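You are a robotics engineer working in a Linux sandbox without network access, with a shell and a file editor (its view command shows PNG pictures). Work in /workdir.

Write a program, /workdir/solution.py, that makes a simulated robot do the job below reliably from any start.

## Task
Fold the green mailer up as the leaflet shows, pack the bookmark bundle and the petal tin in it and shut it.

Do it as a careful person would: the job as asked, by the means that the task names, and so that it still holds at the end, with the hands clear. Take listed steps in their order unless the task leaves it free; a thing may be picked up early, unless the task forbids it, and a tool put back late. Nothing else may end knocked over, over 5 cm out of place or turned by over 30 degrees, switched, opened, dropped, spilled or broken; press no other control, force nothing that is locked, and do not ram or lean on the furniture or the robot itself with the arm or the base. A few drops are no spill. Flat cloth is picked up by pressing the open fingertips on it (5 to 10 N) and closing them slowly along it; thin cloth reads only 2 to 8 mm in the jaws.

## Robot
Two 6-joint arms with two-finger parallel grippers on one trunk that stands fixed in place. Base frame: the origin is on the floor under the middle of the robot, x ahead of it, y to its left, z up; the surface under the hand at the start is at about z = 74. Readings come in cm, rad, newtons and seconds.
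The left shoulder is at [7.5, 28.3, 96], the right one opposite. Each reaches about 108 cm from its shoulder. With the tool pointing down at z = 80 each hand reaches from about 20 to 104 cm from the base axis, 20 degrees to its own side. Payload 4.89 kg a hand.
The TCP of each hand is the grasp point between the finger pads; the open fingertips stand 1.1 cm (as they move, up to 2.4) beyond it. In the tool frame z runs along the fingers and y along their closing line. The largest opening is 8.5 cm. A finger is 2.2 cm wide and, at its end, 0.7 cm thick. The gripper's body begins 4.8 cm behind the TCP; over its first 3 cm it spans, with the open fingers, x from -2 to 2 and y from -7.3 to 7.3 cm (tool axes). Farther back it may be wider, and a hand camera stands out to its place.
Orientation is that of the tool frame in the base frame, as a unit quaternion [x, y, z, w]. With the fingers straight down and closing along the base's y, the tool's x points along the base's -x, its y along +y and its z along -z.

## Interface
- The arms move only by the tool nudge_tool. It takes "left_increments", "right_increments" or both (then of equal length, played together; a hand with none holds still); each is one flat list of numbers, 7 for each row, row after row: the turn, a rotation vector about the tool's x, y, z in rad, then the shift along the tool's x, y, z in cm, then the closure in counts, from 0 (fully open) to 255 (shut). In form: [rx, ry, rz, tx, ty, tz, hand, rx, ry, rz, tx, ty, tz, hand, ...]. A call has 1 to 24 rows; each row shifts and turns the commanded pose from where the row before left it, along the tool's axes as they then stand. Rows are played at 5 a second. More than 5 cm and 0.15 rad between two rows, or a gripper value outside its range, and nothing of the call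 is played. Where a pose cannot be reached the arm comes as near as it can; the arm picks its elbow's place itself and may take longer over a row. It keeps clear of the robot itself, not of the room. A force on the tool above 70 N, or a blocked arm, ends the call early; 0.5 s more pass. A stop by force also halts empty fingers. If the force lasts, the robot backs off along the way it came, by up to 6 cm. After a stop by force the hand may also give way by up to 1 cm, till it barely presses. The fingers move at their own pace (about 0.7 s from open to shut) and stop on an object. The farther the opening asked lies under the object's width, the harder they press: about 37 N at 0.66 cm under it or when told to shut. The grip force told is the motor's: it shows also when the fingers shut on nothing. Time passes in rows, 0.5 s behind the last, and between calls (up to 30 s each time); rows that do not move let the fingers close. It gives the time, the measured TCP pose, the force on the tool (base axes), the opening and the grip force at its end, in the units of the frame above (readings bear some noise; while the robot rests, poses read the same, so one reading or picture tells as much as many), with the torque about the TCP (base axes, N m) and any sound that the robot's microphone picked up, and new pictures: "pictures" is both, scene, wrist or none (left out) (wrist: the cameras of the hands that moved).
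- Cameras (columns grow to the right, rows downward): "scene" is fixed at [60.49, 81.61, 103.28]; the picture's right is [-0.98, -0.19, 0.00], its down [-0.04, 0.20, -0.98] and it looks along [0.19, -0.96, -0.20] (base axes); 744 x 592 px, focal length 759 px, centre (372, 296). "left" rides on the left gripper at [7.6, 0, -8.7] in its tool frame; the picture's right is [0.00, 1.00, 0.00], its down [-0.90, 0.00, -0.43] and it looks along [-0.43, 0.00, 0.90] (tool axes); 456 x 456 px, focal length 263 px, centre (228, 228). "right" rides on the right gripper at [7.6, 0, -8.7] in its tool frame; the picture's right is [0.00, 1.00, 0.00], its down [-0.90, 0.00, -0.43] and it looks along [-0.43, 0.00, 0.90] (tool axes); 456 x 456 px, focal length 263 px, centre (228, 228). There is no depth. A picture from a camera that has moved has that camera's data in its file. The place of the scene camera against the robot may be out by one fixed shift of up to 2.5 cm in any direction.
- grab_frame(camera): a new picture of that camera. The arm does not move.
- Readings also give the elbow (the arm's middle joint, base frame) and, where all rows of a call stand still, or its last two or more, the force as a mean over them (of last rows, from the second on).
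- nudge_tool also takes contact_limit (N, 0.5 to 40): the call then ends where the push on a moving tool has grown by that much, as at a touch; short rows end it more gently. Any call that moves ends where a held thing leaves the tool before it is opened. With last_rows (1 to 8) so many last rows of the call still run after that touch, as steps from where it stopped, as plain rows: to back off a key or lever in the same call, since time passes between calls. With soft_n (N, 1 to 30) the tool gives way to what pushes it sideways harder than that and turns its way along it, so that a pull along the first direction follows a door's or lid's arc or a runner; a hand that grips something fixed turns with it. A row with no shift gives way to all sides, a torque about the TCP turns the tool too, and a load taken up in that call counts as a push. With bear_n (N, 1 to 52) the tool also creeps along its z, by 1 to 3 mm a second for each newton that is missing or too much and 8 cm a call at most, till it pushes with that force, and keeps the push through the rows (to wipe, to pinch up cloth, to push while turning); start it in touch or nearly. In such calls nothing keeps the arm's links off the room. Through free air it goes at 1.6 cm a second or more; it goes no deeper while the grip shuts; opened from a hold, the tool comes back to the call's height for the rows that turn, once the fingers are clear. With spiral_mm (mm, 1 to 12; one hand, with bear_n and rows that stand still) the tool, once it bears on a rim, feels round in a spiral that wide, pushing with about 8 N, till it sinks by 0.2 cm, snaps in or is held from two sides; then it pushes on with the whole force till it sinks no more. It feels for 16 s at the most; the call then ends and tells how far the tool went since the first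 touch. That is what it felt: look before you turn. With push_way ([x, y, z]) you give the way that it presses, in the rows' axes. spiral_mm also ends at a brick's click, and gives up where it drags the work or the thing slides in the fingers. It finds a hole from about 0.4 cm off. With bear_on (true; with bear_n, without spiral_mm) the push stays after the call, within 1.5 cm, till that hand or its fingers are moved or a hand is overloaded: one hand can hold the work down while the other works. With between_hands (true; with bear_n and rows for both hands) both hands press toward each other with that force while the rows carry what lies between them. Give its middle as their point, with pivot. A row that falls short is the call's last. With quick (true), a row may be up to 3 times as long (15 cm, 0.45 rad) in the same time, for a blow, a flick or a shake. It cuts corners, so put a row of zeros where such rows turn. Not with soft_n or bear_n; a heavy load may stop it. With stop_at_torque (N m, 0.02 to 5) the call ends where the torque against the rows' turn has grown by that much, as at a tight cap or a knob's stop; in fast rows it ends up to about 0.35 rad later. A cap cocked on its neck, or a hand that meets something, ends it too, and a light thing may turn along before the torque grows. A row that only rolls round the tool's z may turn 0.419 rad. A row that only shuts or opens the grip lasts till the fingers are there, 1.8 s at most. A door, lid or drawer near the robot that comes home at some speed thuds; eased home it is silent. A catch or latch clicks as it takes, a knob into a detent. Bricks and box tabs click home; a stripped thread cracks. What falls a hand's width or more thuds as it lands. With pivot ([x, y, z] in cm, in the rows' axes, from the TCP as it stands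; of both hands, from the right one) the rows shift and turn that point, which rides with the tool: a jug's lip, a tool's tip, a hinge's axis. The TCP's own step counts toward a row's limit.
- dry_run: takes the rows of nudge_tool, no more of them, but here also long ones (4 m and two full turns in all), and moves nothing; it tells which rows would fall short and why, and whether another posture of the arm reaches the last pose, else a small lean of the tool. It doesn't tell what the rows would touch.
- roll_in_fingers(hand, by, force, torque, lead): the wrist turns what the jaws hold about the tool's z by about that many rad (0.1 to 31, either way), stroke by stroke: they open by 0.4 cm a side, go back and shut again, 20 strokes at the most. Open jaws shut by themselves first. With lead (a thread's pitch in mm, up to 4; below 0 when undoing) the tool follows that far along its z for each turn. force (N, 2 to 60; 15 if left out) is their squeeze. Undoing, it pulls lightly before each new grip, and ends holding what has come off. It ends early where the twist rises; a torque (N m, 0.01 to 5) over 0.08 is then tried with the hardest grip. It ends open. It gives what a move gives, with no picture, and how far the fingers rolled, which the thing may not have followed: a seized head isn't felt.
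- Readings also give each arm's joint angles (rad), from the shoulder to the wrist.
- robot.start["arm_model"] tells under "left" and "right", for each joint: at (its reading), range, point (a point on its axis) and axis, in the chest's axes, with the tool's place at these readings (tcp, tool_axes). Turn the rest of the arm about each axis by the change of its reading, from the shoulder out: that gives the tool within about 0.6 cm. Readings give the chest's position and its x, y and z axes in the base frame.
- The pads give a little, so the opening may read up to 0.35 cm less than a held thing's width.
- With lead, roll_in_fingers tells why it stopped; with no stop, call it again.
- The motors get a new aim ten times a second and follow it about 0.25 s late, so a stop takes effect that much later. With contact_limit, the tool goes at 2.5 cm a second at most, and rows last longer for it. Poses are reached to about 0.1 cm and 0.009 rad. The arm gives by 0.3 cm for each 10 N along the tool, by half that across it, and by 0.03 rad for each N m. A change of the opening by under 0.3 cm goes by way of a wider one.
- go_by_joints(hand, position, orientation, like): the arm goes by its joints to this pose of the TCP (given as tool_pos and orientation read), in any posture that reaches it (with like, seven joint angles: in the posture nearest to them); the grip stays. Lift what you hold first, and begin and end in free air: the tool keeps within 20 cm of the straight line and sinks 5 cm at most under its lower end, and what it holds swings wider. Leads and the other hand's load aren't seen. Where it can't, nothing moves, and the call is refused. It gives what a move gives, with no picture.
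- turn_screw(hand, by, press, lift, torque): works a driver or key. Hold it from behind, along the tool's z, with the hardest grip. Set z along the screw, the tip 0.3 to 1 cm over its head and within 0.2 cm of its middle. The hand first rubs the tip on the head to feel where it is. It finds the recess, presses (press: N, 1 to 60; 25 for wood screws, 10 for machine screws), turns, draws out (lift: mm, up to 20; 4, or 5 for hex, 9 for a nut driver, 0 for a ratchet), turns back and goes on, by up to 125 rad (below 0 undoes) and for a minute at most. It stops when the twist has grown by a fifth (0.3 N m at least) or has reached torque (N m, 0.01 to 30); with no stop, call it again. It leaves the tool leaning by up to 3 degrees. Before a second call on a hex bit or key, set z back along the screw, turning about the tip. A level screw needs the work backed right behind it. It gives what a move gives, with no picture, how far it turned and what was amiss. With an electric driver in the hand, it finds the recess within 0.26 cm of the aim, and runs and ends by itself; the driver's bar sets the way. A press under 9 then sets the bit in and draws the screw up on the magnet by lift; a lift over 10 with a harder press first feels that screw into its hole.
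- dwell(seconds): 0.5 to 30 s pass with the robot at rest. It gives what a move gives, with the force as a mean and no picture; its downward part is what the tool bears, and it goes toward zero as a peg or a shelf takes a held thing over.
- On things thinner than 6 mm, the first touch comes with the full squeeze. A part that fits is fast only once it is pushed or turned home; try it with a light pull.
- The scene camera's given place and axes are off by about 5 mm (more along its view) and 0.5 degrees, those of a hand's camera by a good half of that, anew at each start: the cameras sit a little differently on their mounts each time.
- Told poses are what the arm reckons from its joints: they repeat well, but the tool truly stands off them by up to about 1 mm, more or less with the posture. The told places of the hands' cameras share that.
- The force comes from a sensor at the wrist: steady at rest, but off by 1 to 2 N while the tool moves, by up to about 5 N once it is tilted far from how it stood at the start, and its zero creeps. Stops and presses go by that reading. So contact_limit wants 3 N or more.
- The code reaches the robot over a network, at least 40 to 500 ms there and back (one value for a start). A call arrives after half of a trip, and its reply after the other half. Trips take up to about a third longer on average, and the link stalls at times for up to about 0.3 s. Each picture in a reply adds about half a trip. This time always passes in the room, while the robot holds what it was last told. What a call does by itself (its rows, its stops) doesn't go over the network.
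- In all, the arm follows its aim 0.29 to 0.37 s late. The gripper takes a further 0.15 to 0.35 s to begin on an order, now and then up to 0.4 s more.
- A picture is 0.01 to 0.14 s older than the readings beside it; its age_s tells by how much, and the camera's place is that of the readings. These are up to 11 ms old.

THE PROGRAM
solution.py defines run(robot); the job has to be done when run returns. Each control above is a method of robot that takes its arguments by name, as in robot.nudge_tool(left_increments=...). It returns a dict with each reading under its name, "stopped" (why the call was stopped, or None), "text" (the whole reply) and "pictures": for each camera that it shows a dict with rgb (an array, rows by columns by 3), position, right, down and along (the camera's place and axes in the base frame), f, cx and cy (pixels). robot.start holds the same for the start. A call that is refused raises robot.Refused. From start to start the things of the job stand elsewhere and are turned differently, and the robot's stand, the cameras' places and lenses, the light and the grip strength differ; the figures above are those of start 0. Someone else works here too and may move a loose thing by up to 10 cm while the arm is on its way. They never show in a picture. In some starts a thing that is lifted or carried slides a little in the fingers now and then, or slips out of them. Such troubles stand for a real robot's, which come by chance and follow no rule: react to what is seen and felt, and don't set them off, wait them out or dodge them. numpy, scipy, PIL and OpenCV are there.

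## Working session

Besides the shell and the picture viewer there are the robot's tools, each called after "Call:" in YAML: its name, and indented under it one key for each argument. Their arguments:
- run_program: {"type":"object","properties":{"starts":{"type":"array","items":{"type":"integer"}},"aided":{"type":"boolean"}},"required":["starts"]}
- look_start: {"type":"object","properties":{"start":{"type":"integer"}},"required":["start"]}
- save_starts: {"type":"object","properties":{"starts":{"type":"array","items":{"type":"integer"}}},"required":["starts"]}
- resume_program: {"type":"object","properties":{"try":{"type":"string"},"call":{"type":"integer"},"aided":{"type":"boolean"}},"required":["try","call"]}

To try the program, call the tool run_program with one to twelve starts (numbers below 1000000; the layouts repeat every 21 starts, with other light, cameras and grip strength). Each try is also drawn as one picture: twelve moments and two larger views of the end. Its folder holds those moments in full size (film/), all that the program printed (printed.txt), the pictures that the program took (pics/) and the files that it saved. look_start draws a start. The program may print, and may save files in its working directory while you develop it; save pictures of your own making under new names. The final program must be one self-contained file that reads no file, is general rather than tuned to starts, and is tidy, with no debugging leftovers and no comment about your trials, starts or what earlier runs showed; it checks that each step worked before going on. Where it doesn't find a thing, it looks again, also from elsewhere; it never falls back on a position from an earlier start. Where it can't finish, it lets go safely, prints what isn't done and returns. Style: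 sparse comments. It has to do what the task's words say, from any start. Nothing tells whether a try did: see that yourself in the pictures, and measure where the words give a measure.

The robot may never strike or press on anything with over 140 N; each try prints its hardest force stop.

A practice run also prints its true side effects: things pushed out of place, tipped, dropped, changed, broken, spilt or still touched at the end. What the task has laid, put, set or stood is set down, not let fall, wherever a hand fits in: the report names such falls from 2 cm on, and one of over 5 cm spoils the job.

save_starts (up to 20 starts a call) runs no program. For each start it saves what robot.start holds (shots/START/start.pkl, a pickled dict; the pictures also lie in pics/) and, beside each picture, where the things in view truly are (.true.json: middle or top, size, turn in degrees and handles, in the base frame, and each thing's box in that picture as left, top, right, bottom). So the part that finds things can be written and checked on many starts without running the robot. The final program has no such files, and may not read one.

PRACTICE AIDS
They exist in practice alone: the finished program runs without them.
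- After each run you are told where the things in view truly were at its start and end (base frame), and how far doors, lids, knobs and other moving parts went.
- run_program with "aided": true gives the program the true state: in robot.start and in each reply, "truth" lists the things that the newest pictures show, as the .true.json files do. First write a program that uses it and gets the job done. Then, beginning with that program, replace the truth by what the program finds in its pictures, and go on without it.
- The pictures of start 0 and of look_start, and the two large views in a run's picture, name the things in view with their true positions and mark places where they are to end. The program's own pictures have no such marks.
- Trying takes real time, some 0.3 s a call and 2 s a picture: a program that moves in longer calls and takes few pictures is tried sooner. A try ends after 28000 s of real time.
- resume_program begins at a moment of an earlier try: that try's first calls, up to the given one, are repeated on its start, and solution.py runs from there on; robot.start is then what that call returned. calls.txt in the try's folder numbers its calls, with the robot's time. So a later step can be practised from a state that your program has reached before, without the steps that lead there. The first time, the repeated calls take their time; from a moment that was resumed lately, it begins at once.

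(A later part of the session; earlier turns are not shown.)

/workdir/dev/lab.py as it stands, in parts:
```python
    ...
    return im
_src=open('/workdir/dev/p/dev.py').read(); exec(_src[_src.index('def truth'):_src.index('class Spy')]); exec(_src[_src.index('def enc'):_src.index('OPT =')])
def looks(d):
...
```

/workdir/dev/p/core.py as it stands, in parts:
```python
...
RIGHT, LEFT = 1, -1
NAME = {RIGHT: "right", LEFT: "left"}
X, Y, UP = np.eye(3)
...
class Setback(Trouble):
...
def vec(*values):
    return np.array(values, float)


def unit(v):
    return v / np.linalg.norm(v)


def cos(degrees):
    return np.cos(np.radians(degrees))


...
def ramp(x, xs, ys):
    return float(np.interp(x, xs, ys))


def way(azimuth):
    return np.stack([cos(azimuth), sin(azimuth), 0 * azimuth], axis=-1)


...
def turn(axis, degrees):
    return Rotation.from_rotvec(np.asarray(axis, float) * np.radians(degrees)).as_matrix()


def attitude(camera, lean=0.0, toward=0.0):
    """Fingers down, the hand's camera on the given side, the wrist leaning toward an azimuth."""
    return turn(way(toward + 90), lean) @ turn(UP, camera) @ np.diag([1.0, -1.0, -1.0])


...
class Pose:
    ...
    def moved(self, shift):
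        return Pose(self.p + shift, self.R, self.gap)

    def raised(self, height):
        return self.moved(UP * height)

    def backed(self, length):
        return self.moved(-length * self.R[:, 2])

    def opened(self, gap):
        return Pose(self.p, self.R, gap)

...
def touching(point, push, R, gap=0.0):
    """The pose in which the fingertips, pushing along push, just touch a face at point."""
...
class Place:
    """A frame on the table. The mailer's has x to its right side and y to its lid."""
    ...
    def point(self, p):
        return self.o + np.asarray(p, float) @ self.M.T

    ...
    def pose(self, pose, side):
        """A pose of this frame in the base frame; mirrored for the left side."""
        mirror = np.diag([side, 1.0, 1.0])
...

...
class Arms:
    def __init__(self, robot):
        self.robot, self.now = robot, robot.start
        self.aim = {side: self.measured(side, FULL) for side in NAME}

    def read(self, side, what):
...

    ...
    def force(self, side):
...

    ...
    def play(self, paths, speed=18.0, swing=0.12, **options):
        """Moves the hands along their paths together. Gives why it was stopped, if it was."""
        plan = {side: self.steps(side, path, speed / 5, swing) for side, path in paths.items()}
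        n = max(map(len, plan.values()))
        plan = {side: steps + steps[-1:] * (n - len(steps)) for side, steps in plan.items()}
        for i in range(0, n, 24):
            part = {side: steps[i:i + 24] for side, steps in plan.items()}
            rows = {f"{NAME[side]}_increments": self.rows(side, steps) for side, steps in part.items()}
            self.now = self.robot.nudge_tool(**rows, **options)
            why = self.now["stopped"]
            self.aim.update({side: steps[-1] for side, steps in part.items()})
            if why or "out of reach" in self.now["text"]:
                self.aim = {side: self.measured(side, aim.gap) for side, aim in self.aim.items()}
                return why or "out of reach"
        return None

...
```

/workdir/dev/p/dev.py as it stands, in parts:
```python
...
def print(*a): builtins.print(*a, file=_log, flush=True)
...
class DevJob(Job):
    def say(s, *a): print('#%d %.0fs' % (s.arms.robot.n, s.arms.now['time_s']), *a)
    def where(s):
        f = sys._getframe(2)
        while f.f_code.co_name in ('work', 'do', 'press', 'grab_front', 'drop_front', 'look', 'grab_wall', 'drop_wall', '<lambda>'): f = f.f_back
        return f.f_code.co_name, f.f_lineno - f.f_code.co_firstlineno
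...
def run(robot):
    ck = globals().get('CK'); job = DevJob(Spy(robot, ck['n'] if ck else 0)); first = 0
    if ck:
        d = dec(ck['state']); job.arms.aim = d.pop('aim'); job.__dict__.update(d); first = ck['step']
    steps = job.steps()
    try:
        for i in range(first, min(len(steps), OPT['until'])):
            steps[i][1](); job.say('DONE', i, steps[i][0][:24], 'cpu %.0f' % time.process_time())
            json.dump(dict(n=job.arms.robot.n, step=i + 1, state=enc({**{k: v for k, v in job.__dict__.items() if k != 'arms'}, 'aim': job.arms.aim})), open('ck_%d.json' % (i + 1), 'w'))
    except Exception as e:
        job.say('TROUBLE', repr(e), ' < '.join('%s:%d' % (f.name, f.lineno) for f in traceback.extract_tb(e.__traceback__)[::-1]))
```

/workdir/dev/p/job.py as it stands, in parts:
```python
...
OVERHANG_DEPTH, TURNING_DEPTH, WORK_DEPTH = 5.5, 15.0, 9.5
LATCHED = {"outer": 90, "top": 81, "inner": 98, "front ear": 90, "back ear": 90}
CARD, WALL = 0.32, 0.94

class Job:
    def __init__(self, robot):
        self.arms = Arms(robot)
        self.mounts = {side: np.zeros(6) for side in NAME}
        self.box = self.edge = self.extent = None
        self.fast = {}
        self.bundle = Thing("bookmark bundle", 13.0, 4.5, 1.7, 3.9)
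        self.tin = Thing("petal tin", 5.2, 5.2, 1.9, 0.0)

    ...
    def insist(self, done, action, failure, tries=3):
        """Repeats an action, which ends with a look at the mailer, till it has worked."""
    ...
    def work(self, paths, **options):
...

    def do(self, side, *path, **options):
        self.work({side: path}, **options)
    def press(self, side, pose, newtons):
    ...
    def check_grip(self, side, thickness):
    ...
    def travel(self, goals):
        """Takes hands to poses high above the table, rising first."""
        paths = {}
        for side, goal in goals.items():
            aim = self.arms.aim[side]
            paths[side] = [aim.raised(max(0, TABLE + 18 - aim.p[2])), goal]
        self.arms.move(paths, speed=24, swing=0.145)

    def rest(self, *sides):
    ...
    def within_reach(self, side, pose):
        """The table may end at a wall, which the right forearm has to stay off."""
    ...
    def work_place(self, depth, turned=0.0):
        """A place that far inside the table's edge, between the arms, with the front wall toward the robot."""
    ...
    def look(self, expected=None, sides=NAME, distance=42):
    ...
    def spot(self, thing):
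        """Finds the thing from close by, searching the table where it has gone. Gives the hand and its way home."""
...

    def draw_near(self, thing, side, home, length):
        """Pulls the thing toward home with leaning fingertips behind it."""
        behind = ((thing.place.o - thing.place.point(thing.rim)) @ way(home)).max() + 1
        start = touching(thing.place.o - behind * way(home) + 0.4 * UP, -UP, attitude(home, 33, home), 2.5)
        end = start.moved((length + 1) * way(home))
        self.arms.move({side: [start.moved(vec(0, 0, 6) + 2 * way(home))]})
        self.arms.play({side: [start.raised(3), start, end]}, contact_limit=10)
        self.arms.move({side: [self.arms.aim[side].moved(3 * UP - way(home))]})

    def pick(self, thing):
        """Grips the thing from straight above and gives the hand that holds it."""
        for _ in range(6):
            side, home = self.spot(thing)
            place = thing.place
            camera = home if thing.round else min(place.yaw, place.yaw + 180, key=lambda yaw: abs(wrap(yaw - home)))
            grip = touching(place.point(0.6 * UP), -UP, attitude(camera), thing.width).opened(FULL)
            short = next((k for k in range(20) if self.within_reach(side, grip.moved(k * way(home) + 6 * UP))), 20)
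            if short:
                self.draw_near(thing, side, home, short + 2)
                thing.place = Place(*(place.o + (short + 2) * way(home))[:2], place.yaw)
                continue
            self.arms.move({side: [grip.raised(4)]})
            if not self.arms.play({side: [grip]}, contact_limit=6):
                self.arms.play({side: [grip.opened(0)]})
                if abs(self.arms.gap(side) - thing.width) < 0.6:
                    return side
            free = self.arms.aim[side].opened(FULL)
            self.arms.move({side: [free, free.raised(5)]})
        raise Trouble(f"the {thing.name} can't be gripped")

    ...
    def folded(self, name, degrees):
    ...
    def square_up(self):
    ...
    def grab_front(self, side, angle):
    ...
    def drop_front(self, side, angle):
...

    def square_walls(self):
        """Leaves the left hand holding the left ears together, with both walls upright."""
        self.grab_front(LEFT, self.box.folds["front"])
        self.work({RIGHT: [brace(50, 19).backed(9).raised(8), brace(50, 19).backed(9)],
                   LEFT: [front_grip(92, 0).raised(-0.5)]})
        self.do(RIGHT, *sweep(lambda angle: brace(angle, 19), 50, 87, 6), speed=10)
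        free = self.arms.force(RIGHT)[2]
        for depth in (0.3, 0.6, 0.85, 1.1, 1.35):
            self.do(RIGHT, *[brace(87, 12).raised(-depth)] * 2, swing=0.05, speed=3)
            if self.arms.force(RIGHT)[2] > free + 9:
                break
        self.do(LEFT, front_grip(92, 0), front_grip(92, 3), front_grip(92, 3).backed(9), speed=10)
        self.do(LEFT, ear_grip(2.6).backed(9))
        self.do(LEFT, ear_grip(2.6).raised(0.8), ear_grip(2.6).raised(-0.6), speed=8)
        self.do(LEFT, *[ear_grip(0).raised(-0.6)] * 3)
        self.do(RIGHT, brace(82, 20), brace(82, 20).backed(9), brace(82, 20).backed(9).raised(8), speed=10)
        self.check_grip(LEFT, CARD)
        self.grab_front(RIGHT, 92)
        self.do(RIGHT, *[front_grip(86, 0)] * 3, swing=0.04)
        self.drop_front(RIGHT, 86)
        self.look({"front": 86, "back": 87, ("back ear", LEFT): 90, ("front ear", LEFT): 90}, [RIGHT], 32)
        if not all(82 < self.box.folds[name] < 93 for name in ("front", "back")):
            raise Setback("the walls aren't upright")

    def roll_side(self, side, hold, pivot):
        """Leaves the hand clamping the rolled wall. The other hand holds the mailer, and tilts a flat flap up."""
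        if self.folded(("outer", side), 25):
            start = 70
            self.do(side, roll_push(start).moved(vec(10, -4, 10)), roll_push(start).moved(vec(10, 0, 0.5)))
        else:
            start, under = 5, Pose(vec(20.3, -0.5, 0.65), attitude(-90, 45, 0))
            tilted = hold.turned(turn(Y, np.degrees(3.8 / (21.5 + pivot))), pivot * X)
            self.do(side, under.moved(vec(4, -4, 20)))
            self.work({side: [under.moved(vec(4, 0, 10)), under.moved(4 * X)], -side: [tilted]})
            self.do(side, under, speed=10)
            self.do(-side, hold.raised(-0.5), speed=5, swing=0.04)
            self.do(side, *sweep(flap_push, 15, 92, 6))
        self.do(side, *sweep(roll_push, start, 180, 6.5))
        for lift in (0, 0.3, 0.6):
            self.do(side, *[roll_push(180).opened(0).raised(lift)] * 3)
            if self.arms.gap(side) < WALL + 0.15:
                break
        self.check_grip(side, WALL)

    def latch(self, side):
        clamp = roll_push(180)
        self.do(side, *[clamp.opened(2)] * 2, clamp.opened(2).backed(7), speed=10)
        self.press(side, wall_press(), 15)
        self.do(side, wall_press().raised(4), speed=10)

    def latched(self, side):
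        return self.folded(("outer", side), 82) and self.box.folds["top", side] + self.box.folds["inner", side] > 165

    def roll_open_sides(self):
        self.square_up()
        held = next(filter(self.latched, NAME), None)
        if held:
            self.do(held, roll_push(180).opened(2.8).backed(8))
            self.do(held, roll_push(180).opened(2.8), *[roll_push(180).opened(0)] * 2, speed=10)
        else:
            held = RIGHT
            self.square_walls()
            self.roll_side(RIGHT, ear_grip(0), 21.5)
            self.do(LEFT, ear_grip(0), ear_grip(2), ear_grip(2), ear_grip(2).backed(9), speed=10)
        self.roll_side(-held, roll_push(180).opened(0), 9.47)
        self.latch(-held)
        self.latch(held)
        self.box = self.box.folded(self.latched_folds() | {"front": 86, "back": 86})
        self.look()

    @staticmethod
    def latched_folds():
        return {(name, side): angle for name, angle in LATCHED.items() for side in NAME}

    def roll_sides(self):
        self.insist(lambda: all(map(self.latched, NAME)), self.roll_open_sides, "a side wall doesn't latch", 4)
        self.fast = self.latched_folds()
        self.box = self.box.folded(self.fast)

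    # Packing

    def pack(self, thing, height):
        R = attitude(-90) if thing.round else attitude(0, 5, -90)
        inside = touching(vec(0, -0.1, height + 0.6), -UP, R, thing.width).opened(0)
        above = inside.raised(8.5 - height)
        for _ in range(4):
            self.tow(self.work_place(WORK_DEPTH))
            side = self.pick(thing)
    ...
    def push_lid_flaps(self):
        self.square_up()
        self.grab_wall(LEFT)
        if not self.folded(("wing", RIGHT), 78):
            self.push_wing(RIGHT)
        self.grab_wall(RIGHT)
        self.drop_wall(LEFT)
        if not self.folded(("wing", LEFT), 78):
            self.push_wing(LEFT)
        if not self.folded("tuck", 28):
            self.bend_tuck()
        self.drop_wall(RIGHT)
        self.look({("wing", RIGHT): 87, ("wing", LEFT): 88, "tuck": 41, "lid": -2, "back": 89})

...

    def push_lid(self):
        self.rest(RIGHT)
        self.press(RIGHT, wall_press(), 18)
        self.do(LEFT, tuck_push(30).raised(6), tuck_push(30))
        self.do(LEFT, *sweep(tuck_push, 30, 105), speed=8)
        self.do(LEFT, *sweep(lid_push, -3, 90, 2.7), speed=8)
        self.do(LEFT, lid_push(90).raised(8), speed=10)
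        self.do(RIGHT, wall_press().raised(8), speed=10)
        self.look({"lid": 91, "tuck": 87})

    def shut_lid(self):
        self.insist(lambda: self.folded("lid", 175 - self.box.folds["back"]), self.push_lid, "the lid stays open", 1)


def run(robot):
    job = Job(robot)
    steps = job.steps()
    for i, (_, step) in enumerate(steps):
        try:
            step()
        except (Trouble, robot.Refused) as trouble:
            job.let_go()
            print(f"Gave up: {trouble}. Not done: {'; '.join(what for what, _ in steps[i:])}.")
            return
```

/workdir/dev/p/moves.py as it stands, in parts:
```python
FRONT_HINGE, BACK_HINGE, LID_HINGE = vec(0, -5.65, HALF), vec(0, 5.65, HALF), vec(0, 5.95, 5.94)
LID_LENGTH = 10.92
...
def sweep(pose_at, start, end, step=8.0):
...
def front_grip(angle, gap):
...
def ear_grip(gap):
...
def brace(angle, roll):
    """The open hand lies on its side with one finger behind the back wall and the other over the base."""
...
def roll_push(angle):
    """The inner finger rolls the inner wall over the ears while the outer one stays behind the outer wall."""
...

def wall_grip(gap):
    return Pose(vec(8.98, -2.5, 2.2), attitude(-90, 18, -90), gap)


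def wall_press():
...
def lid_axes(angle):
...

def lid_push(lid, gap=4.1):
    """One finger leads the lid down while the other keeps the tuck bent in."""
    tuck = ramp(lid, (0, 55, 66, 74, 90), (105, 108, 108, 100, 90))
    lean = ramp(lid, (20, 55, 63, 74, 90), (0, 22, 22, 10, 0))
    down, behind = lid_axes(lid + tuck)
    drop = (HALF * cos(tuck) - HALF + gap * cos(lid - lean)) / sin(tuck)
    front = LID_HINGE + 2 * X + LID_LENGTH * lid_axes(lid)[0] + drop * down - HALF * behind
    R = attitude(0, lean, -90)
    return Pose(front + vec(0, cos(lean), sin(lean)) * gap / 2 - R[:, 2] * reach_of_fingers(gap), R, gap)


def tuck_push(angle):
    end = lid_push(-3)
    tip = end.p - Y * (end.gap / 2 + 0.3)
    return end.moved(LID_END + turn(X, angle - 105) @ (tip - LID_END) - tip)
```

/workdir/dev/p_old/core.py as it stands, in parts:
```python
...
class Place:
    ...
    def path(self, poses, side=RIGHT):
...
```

```bash
cd /workdir/dev; rm -rf p_044; cp -r p p_044; python3 - <<'E'
import re
def sub(f,a,b):
    s=open(f).read(); assert s.count(a)==1,(f,a,s.count(a)); open(f,'w').write(s.replace(a,b))
J='p/job.py'; M='p/moves.py'; C='p/core.py'
sub(J,'speed=24, swing=0.145','speed=22, swing=0.145')
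sub(C,'''        self.robot, self.now = robot, robot.start
''','''        self.robot, self.now, self.clicks = robot, robot.start, 0
''')
sub(C,'''            why = self.now["stopped"]
''','''            self.clicks += self.now["text"].count("click")
            why = self.now["stopped"]
''')
s=open(J).read()
a=s.index('    def draw_near'); b=s.index('    def pick(')
s=s[:a]+'''    def draw_near(self, thing, side, home, length):
        """Drags the thing toward home under leaning fingertips."""
        along = thing.place.M[:, 0]
        top = thing.place.point(thing.height * UP) + along * (along @ way(home)) * (thing.length - thing.width) / 2
        start = touching(top + 0.5 * way(home), -UP, attitude(home, 38, home), 1.0)
        self.arms.play({side: [start.moved(5 * UP + 2 * way(home)), start.raised(1.2)]})
        self.arms.play({side: [start.raised(-0.5)]}, speed=2, contact_limit=4)
        end = self.arms.aim[side].moved(length * way(home) - 0.15 * UP)
        self.arms.play({side: [self.arms.aim[side].raised(-0.15), end, end.raised(5)]}, speed=6)

'''+s[b:]
a=s.index('    def square_walls'); b=s.index('    def roll_side(')
s=s[:a]+'''    def square_walls(self):
        """Leaves the left hand holding the left ears together, with both walls just short of upright."""
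        def braced(angle, roll):
            return brace(angle, roll).moved(self.brace_slack * Y)

        self.grab_front(LEFT, self.box.folds["front"])
        self.work({RIGHT: [braced(50, 19).backed(9).raised(8), braced(50, 19).backed(9)],
                   LEFT: [front_grip(92, 0).raised(-0.5)]})
        self.do(RIGHT, *sweep(lambda angle: braced(angle, 19), 50, 87, 6), speed=10)
        free = self.arms.force(RIGHT)[2]
        for depth in (0.3, 0.6, 0.85, 1.1, 1.35):
            self.do(RIGHT, *[braced(87, 12).raised(-depth)] * 2, swing=0.05, speed=3)
            if self.arms.force(RIGHT)[2] > free + 9:
                break
        self.do(LEFT, front_grip(92, 0), front_grip(92, 3), front_grip(92, 3).backed(9), speed=10)
        self.do(LEFT, ear_grip(2.6).backed(9))
        self.do(LEFT, ear_grip(2.6).raised(0.8), ear_grip(2.6), speed=8)
        self.do(LEFT, *[ear_grip(0)] * 2)
        self.do(LEFT, ear_grip(0).raised(-0.6), speed=3)
        self.do(RIGHT, braced(82, 20), braced(82, 20).backed(9), braced(82, 20).backed(9).raised(8), speed=10)
        self.check_grip(LEFT, CARD)
        self.grab_front(RIGHT, 92)
        self.do(RIGHT, *[front_grip(86, 0)] * 3, swing=0.04)
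        self.drop_front(RIGHT, 86)
        self.look({"front": 86, "back": 87, ("back ear", LEFT): 90, ("front ear", LEFT): 90}, [RIGHT], 32)
        if self.folded("back", 78):
            self.brace_slack += 0.05 * (self.box.folds["back"] - 86.5)
        if not all(81.5 < self.box.folds[name] < 90 for name in ("front", "back")):
            raise Setback("the walls aren't upright")

'''+s[b:]
a=s.index('    def latch('); b=s.index('    # Packing')
s=s[:a]+'''    def latch(self, side):
        """Lets go of a rolled wall and presses its tabs into their slots. The hand stays on the wall."""
        clamp = roll_push(180)
        self.do(side, *[clamp.opened(2)] * 2, clamp.opened(2).backed(7), speed=10)
        self.press(side, top_press(), 16)

    def rolled(self, side):
        return self.folded(("outer", side), 82) and self.box.folds["top", side] + self.box.folds["inner", side] > 165

    def roll_open_sides(self):
        self.square_up()
        held = [side for side in NAME if self.rolled(side)]
        for side in held:
            self.do(side, roll_push(180).opened(2.8).backed(8))
            self.do(side, roll_push(180).opened(2.8), *[roll_push(180).opened(0)] * 2, speed=10)
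        if not held:
            held = [RIGHT]
            self.square_walls()
            self.roll_side(RIGHT, ear_grip(0), 21.5)
            self.do(LEFT, ear_grip(0), ear_grip(2), ear_grip(2), ear_grip(2).backed(9), speed=10)
        if len(held) == 1:
            self.roll_side(-held[0], roll_push(180).opened(0), 9.47)
        self.latch(-held[0])
        self.latch(held[0])
        self.work({side: [top_press().raised(5)] for side in NAME}, speed=10)
        self.box = self.box.folded(LATCHED | {"front": 86, "back": 86})
        self.look()

    def roll_sides(self):
        try:
            self.insist(lambda: self.arms.clicks >= 4 and all(map(self.rolled, NAME)), self.roll_open_sides,
                        "a side wall doesn't latch", 4)
        except Trouble:
            if not all(map(self.rolled, NAME)):
                raise
        self.box, self.fast = self.box.folded(LATCHED), LATCHED

'''+s[b:]
a=s.index('    def push_lid(self)'); b=s.index('def run(robot)')
s=s[:a]+'''    def push_lid(self):
        shift = Y * (5.65 + 5.8 * cos(self.box.folds["back"]) - LID_HINGE[1])
        lid, tuck = self.box.folds["lid"] + self.box.folds["back"] - 90, self.box.folds["tuck"]
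        self.rest(RIGHT)
        self.press(RIGHT, wall_press(), 18)
        bending = [pose.moved(shift) for pose in sweep(lambda angle: tuck_push(angle, lid), tuck - 12, tuck_at(lid))]
        self.do(LEFT, bending[0].raised(6), bending[0])
        self.do(LEFT, *bending, speed=8)
        self.do(LEFT, *[pose.moved(shift) for pose in sweep(lid_push, lid, 90, 2.7)], speed=8)
        self.do(LEFT, lid_push(90).moved(shift + 8 * UP), speed=10)
        self.do(RIGHT, wall_press().raised(8), speed=10)
        self.look({"lid": 178 - self.box.folds["back"], "tuck": 87})

    def shut_lid(self):
        self.insist(lambda: self.folded("lid", 173 - self.box.folds["back"]), self.push_lid, "the lid stays open")


'''+s[b:]
s=s.replace('''LATCHED = {"outer": 90, "top": 81, "inner": 98, "front ear": 90, "back ear": 90}
''','''LATCHED = {(name, side): angle for side in NAME
           for name, angle in (("outer", 90), ("top", 81), ("inner", 98), ("front ear", 90), ("back ear", 90))}
''')
s=s.replace('''        self.fast = {}
''','''        self.fast, self.brace_slack = {}, 0.15
''')
s=s.replace('''"tuck": 41, "lid": -2, "back": 89})''','''"tuck": 41, "lid": 0})''')
open(J,'w').write(s)
sub(M,'''def wall_grip(gap):''','''def top_press():
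    return touching(vec(8.8, -0.5, 6.11), -UP, roll_push(180).R)


def wall_grip(gap):''')
sub(M,'''def lid_push(lid, gap=4.1):
    """One finger leads the lid down while the other keeps the tuck bent in."""
    tuck = ramp(lid, (0, 55, 66, 74, 90), (105, 108, 108, 100, 90))
    lean = ramp(lid, (20, 55, 63, 74, 90), (0, 22, 22, 10, 0))
''','''def tuck_at(lid):
    return ramp(lid, (0, 55, 66, 74, 90), (105, 108, 108, 100, 90))


def lid_push(lid, gap=4.1):
    """One finger leads the lid down while the other keeps the tuck bent in."""
    tuck, lean = tuck_at(lid), ramp(lid, (20, 55, 63, 74, 90), (0, 22, 22, 10, 0))
''')
s=open(M).read(); a=s.index('def tuck_push')
s=s[:a]+'''def tuck_push(angle, lid):
    """The front finger bends the tuck in till the hand stands ready to lead the lid down."""
    end, crease = lid_push(lid), LID_HINGE + LID_LENGTH * lid_axes(lid)[0]
    tip = end.p + end.R[:, 1] * (end.gap / 2 + 0.3)
    return end.moved(crease + turn(X, angle - tuck_at(lid)) @ (tip - crease) - tip)
'''
open(M,'w').write(s)
sub('p/dev.py',"job.arms.aim = d.pop('aim');","job.arms.aim = d.pop('aim'); job.arms.clicks = d.pop('clicks', 0);")
sub('p/dev.py',"'aim': job.arms.aim}","'aim': job.arms.aim, 'clicks': job.arms.clicks}")
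sub('p/dev.py',"if k not in ('grab_frame'" if False else "while f.f_code.co_name in ('work', 'do', 'press',","while f.f_code.co_name in ('work', 'do', 'press', '<dictcomp>', '<listcomp>',")
E
./mk final; cd ..; python3 - <<'E'
import sys; sys.path.insert(0,'/workdir')
import importlib, solution as m, numpy as np
np.set_printoptions(precision=2,suppress=True)
print(m.lid_push(-3).R[:,1], m.lid_push(45).R[:,1], m.top_press().p, m.top_press().R)
E
grep -h "" runs/044_start21/printed.txt | tail -3; grep -n -i "click" -r runs/044_start21/*.txt | head -3
cat > tmp/x.py <<'E'
def _steps(s):
    def go():
        for th in (s.bundle, s.tin):
            side, home = s.spot(th); s.draw_near(th, side, home, 7); s.say('F', s.arms.force(side)); s.spot(th)
    return [('survey', s.survey), ('drag', go)]
DevJob.steps = _steps
E
cd dev; EXTRA=tmp/x.py ./mk ""
```

```text
[ 0. -1.  0.] [ 0.   -0.96 -0.27] [ 8.8  -0.5   6.22] [[ 0.   -1.    0.  ]
 [-0.99 -0.    0.16]
 [-0.16 -0.   -0.99]]
runs/044_start21/log.txt:51:  #202 NOTE heard: click, click
runs/044_start21/log.txt:61:  #250 NOTE heard: click, click
```

Call:
run_program:
  starts: [23,37]
  aided: true

```text
start 23: the program ran to its end; ended at 60 s after 33 calls; force stops 0; side effects: none; picture: runs/045_start23/film.png
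truly, at the start (base frame, cm): green mailer middle [82.0, -6.5, 74.1], turned 145.0 degrees; bookmark bundle middle [100.7, 21.5, 74.8], turned -113.0 degrees; green mailer inside top [81.8, -6.8, 74.3], turned 145.0 degrees; petal tin middle [75.0, -39.1, 74.9], turned 134.0 degrees; green mailer tuck flap middle [67.7, -26.9, 74.1], turned to -0.0 degrees (shut 90.0, open 0.0); green mailer lid middle [72.3, -20.3, 74.1], turned to -0.0 degrees (shut 90.0, open 0.0); green mailer left lid wing middle [80.7, -26.4, 74.1], turned to 0.0 degrees (shut 90.0, open 0.0); green mailer right lid wing middle [63.8, -14.5, 74.1], turned to 0.0 degrees (shut 90.0, open 0.0); green mailer back wall middle [77.1, -13.5, 74.1], turned to -0.0 degrees (shut 90.0, open 0.0); green mailer right inner wall middle [66.8, 4.2, 74.1], turned to 0.0 degrees (shut 90.0, open 0.0); green mailer left back ear middle [86.6, -20.0, 74.1], turned to 0.0 degrees (shut 90.0, open 0.0); green mailer right back ear middle [67.8, -6.8, 74.1], turned to 0.0 degrees (shut 90.0, open 0.0); green mailer right wall top middle [69.4, 2.4, 74.1], turned to 0.0 degrees (shut 90.0, open 0.0); green mailer right outer wall middle [72.0, 0.6, 74.1], turned to -0.0 degrees (shut 90.0, open 0.0); green mailer right front ear middle [77.5, 7.0, 74.1], turned to -0.0 degrees (shut 90.0, open 0.0); green mailer left outer wall middle [92.1, -13.5, 74.1], turned to -0.0 degrees (shut 90.0, open 0.0)
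truly, at the end (base frame, cm): green mailer middle [82.0, -6.5, 74.1], turned 145.0 degrees; bookmark bundle middle [94.1, 21.2, 74.8], turned -116.0 degrees; green mailer inside top [81.8, -6.8, 74.3], turned 145.0 degrees; petal tin middle [69.0, -35.9, 74.9], turned 134.0 degrees; green mailer tuck flap middle [67.7, -26.9, 74.1], turned to -0.0 degrees (shut 90.0, open 0.0); green mailer left lid wing middle [80.7, -26.4, 74.1], turned to 0.0 degrees (shut 90.0, open 0.0); green mailer lid middle [72.3, -20.3, 74.1], turned to -0.0 degrees (shut 90.0, open 0.0); green mailer left back ear middle [86.6, -20.0, 74.1], turned to 0.0 degrees (shut 90.0, open 0.0); green mailer right lid wing middle [63.8, -14.5, 74.1], turned to 0.0 degrees (shut 90.0, open 0.0); green mailer back wall middle [77.1, -13.5, 74.1], turned to -0.0 degrees (shut 90.0, open 0.0); green mailer right back ear middle [67.8, -6.8, 74.1], turned to 0.0 degrees (shut 90.0, open 0.0); green mailer left outer wall middle [92.1, -13.5, 74.1], turned to -0.0 degrees (shut 90.0, open 0.0); green mailer left wall top middle [94.7, -15.4, 74.1], turned to 0.0 degrees (shut 90.0, open 0.0); green mailer left inner wall middle [97.3, -17.2, 74.1], turned to 0.0 degrees (shut 90.0, open 0.0); green mailer right outer wall middle [72.0, 0.6, 74.1], turned to -0.0 degrees (shut 90.0, open 0.0); green mailer right wall top middle [69.4, 2.4, 74.1], turned to 0.0 degrees (shut 90.0, open 0.0)
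truly, parts that move: green mailer tuck flap turns from 90 (shut) to 0 (open) degrees: -0 at the start, -0 to -0 on the way, -0 at the end; green mailer lid turns from 90 (shut) to 0 (open) degrees: -0 at the start, -0 to -0 on the way, -0 at the end; green mailer left lid wing turns from 90 (shut) to 0 (open) degrees: 0 at the start, 0 to 0 on the way, 0 at the end; green mailer right lid wing turns from 90 (shut) to 0 (open) degrees: 0 at the start, 0 to 0 on the way, 0 at the end; green mailer back wall turns from 90 (shut) to 0 (open) degrees: -0 at the start, -0 to -0 on the way, -0 at the end; green mailer right inner wall turns from 90 (shut) to 0 (open) degrees: 0 at the start, 0 to 0 on the way, 0 at the end; green mailer left back ear turns from 90 (shut) to 0 (open) degrees: 0 at the start, 0 to 0 on the way, 0 at the end; green mailer right back ear turns from 90 (shut) to 0 (open) degrees: 0 at the start, 0 to 0 on the way, 0 at the end

start 37: the program ran to its end; ended at 57 s after 30 calls; force stops 0; side effects: none; picture: runs/045_start37/film.png
truly, at the start (base frame, cm): green mailer middle [79.9, -8.3, 74.1], turned 151.0 degrees; bookmark bundle middle [90.5, 26.9, 74.8], turned 2.0 degrees; green mailer inside top [79.7, -8.6, 74.3], turned 151.0 degrees; petal tin middle [102.5, -30.6, 74.9], turned 178.0 degrees; green mailer tuck flap middle [67.8, -30.1, 74.1], turned to -0.0 degrees (shut 90.0, open 0.0); green mailer right lid wing middle [62.6, -18.2, 74.1], turned to 0.0 degrees (shut 90.0, open 0.0); green mailer lid middle [71.7, -23.1, 74.1], turned to -0.0 degrees (shut 90.0, open 0.0); green mailer right front ear middle [73.9, 4.6, 74.1], turned to -0.0 degrees (shut 90.0, open 0.0); green mailer right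 inner wall middle [63.6, 0.7, 74.1], turned to -0.0 degrees (shut 90.0, open 0.0); green mailer left lid wing middle [80.7, -28.2, 74.1], turned to 0.0 degrees (shut 90.0, open 0.0); green mailer right wall top middle [66.3, -0.8, 74.1], turned to -0.0 degrees (shut 90.0, open 0.0); green mailer back wall middle [75.8, -15.8, 74.1], turned to -0.0 degrees (shut 90.0, open 0.0); green mailer right back ear middle [65.8, -10.1, 74.1], turned to 0.0 degrees (shut 90.0, open 0.0); green mailer right outer wall middle [69.2, -2.4, 74.1], turned to -0.0 degrees (shut 90.0, open 0.0); green mailer left back ear middle [85.9, -21.2, 74.1], turned to 0.0 degrees (shut 90.0, open 0.0); green mailer front wall middle [84.0, -0.8, 74.1], turned to 0.0 degrees (shut 90.0, open 0.0)
truly, at the end (base frame, cm): green mailer middle [79.9, -8.3, 74.1], turned 151.0 degrees; bookmark bundle middle [83.9, 26.0, 74.8], turned 2.0 degrees; green mailer inside top [79.7, -8.6, 74.3], turned 151.0 degrees; petal tin middle [95.7, -29.6, 74.9], turned 178.0 degrees; green mailer left inner wall middle [96.2, -17.3, 74.1], turned to 0.0 degrees (shut 90.0, open 0.0); green mailer left back ear middle [85.9, -21.2, 74.1], turned to 0.0 degrees (shut 90.0, open 0.0); green mailer left wall top middle [93.5, -15.8, 74.1], turned to 0.0 degrees (shut 90.0, open 0.0); green mailer left lid wing middle [80.7, -28.2, 74.1], turned to 0.0 degrees (shut 90.0, open 0.0); green mailer left outer wall middle [90.6, -14.2, 74.1], turned to -0.0 degrees (shut 90.0, open 0.0); green mailer left front ear middle [94.0, -6.5, 74.1], turned to -0.0 degrees (shut 90.0, open 0.0); green mailer back wall middle [75.8, -15.8, 74.1], turned to -0.0 degrees (shut 90.0, open 0.0); green mailer lid middle [71.7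, -23.1, 74.1], turned to -0.0 degrees (shut 90.0, open 0.0); green mailer tuck flap middle [67.8, -30.1, 74.1], turned to -0.0 degrees (shut 90.0, open 0.0); leaflet middle [122.0, -5.5, 87.3], turned -88.0 degrees; green mailer front wall middle [84.0, -0.8, 74.1], turned to 0.0 degrees (shut 90.0, open 0.0); green mailer right lid wing middle [62.6, -18.2, 74.1], turned to 0.0 degrees (shut 90.0, open 0.0)
truly, parts that move: green mailer tuck flap turns from 90 (shut) to 0 (open) degrees: -0 at the start, -0 to -0 on the way, -0 at the end; green mailer right lid wing turns from 90 (shut) to 0 (open) degrees: 0 at the start, 0 to 0 on the way, 0 at the end; green mailer lid turns from 90 (shut) to 0 (open) degrees: -0 at the start, -0 to -0 on the way, -0 at the end; green mailer right front ear turns from 90 (shut) to 0 (open) degrees: -0 at the start, -0 to -0 on the way, -0 at the end; green mailer right inner wall turns from 90 (shut) to 0 (open) degrees: -0 at the start, -0 to -0 on the way, -0 at the end; green mailer left lid wing turns from 90 (shut) to 0 (open) degrees: 0 at the start, 0 to 0 on the way, 0 at the end; green mailer right wall top turns from 90 (shut) to 0 (open) degrees: -0 at the start, -0 to -0 on the way, -0 at the end; green mailer back wall turns from 90 (shut) to 0 (open) degrees: -0 at the start, -0 to -0 on the way, -0 at the end
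```

```bash
cd /workdir; dev/logs 045 . 220
```

```text
== 045_start23
#9 18s spot bundle [100.21 21.61] 248 err [-0.49 0.11] 1
#9 18s draw_near -1 -178.49773866098565 7
#12 26s F [0.8 -0.5 0.1]
#21 40s spot bundle [93.7 21.31] 244 err [-0.4 0.11] 0
#24 46s spot al tin [74.92 -38.98] 0 err [-0.08 0.12] 0
#24 46s draw_near 1 151.45596362325594 7
#27 54s F [0.2 -0.9 -1.5]
#33 60s spot al tin [68.93 -35.82] 0 err [-0.07 0.08] 0
== 045_start37
#6 11s spot bundle [90.68 26.74] 3 err [0.18 -0.16] 1
#6 11s draw_near -1 -172.69992049796667 7
#9 19s F [2.2 0.2 0.3]
#18 34s spot bundle [84.1 25.93] 3 err [0.2 -0.07] 1
#21 42s spot al tin [102.88 -30.78] 0 err [0.38 -0.18] 0
#21 42s draw_near 1 170.73537273109267 7
#24 49s F [0.4 5.4 -1.2]
#30 56s spot al tin [96.07 -29.76] 0 err [0.37 -0.16] 0
```

```bash
cd /workdir/dev; python3 - <<'E'
def sub(f,a,b):
    s=open(f).read(); assert s.count(a)==1,(f,a,s.count(a)); open(f,'w').write(s.replace(a,b))
J='p/job.py'
sub(J,'''    def draw_near(self, thing, side, home, length):
        """Drags the thing toward home under leaning fingertips."""''','''    def draw_near(self, thing, side, home, shift):
        """Drags the thing under fingertips that lean toward home."""''')
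sub(J,'''        end = self.arms.aim[side].moved(length * way(home) - 0.15 * UP)
        self.arms.play({side: [self.arms.aim[side].raised(-0.15), end, end.raised(5)]}, speed=6)
''','''        start = self.arms.aim[side].raised(-0.15)
        self.arms.play({side: [start, start.moved(shift), start.moved(shift + 5 * UP)]}, speed=6)
        thing.place = Place(*(thing.place.o + shift)[:2], thing.place.yaw)
''')
sub(J,'''            short = next((k for k in range(20) if self.within_reach(side, grip.moved(k * way(home) + 6 * UP))), 20)
            if short:
                self.draw_near(thing, side, home, short + 2)
                thing.place = Place(*(place.o + (short + 2) * way(home))[:2], place.yaw)
                continue
''','''            inward = unit(self.work_place(WORK_DEPTH).point(20 * side * X) - place.o)
            short = next((k for k in range(20) if self.within_reach(side, grip.moved(k * inward + 6 * UP))), 20)
            if short:
                self.draw_near(thing, side, home, (short + 2) * inward)
                continue
''')
E
./mk final; python3 mock.py 0 99 2 16 2>&1 | cut -c1-150 | head -40; ./mk "snap=('latch','push_lid'), trace=('square_walls',)"
```

```text
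   draw (-1, np.float64(-178.58441216922054), array([-10.8412536 ,   1.86204737,   0.        ]))
   carry bookmark bundle [90. 23.] [91. 40.]
   blank [82. -6.] 145
  call 19 slide_blank:16<bring_blank:6 l+r card 0.7
   blank [81. 11.] 173
  call 25 slide_blank:16<bring_blank:6 l+r card 0.7
   blank [76.  9.] -126
  call 31 slide_blank:16<bring_blank:6 l+r card 0.6
   blank [70.  6.] -90
  call 47 push_front:6<raise_front:1 r low -2.5 wrist 9.3
  call 48 push_front:7<raise_front:1 r hands 2.9 low -2.5 wrist 9.3
  call 49 push_front:7<raise_front:1 r hands 2.9
  call 50 push_front:8<raise_front:1 r hands 2.9
  call 55 pull:4<tow:13<push_back:1<raise_back:1 l card 0.1
  call 64 push_back:6<raise_back:1 l+r low -2.6
  call 65 push_back:7<raise_back:1 r low -0.4
  call 68 push_back:9<raise_back:1 l low 0.3
  call 73 pull:4<tow:13<square_up:1<push_ears:1<turn_ears:2 l card 0.1
  call 82 push_ears:6<turn_ears:2 l card 0.1
  call 94 push_ears:6<turn_ears:2 r card 0.1
  call 105 square_walls:6<roll_open_sides:8<roll_sides:2 l+r sing 0.29
  call 106 square_walls:6<roll_open_sides:8<roll_sides:2 l+r sing 0.29
  call 107 square_walls:8<roll_open_sides:8<roll_sides:2 r wrist 9.9 sing 0.20
  call 108 square_walls:11<roll_open_sides:8<roll_sides:2 r sing 0.22
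  call 109 square_walls:11<roll_open_sides:8<roll_sides:2 r low 0.7 sing 0.22
  call 110 square_walls:11<roll_open_sides:8<roll_sides:2 r low 0.4 wrist 9.9 sing 0.22
  call 111 square_walls:11<roll_open_sides:8<roll_sides:2 r low 0.2 wrist 9.7 sing 0.22
  call 112 square_walls:11<roll_open_sides:8<roll_sides:2 r low -0.1 wrist 9.4 sing 0.22
  call 118 square_walls:19<roll_open_sides:8<roll_sides:2 r sing 0.21
  call 119 grab_front:1<square_walls:21<roll_open_sides:8<roll_sides:2 r sing 0.29
   carry bookmark bundle [91. 40.] [74.  6.]
   draw (1, np.float64(151.37807200362087), array([-0.0597491 ,  2.99940495,  0.        ]))
   carry petal tin [ 75. -36.] [74.  6.]
  call 218 push_wing:4<push_lid_flaps:4<fold_lid_flaps:1 r card 1.9
  call 236 press:1<push_lid:4<shut_lid:1 r card 1.2
  call 238 push_lid:6<shut_lid:1 l card 0.8
layout 2 calls 244 time 636
   carry bookmark bundle [90. 27.] [90. 38.]
   blank [80. -8.] 151
  call 14 slide_blank:16<bring_blank:6 l+r card 0.6
```

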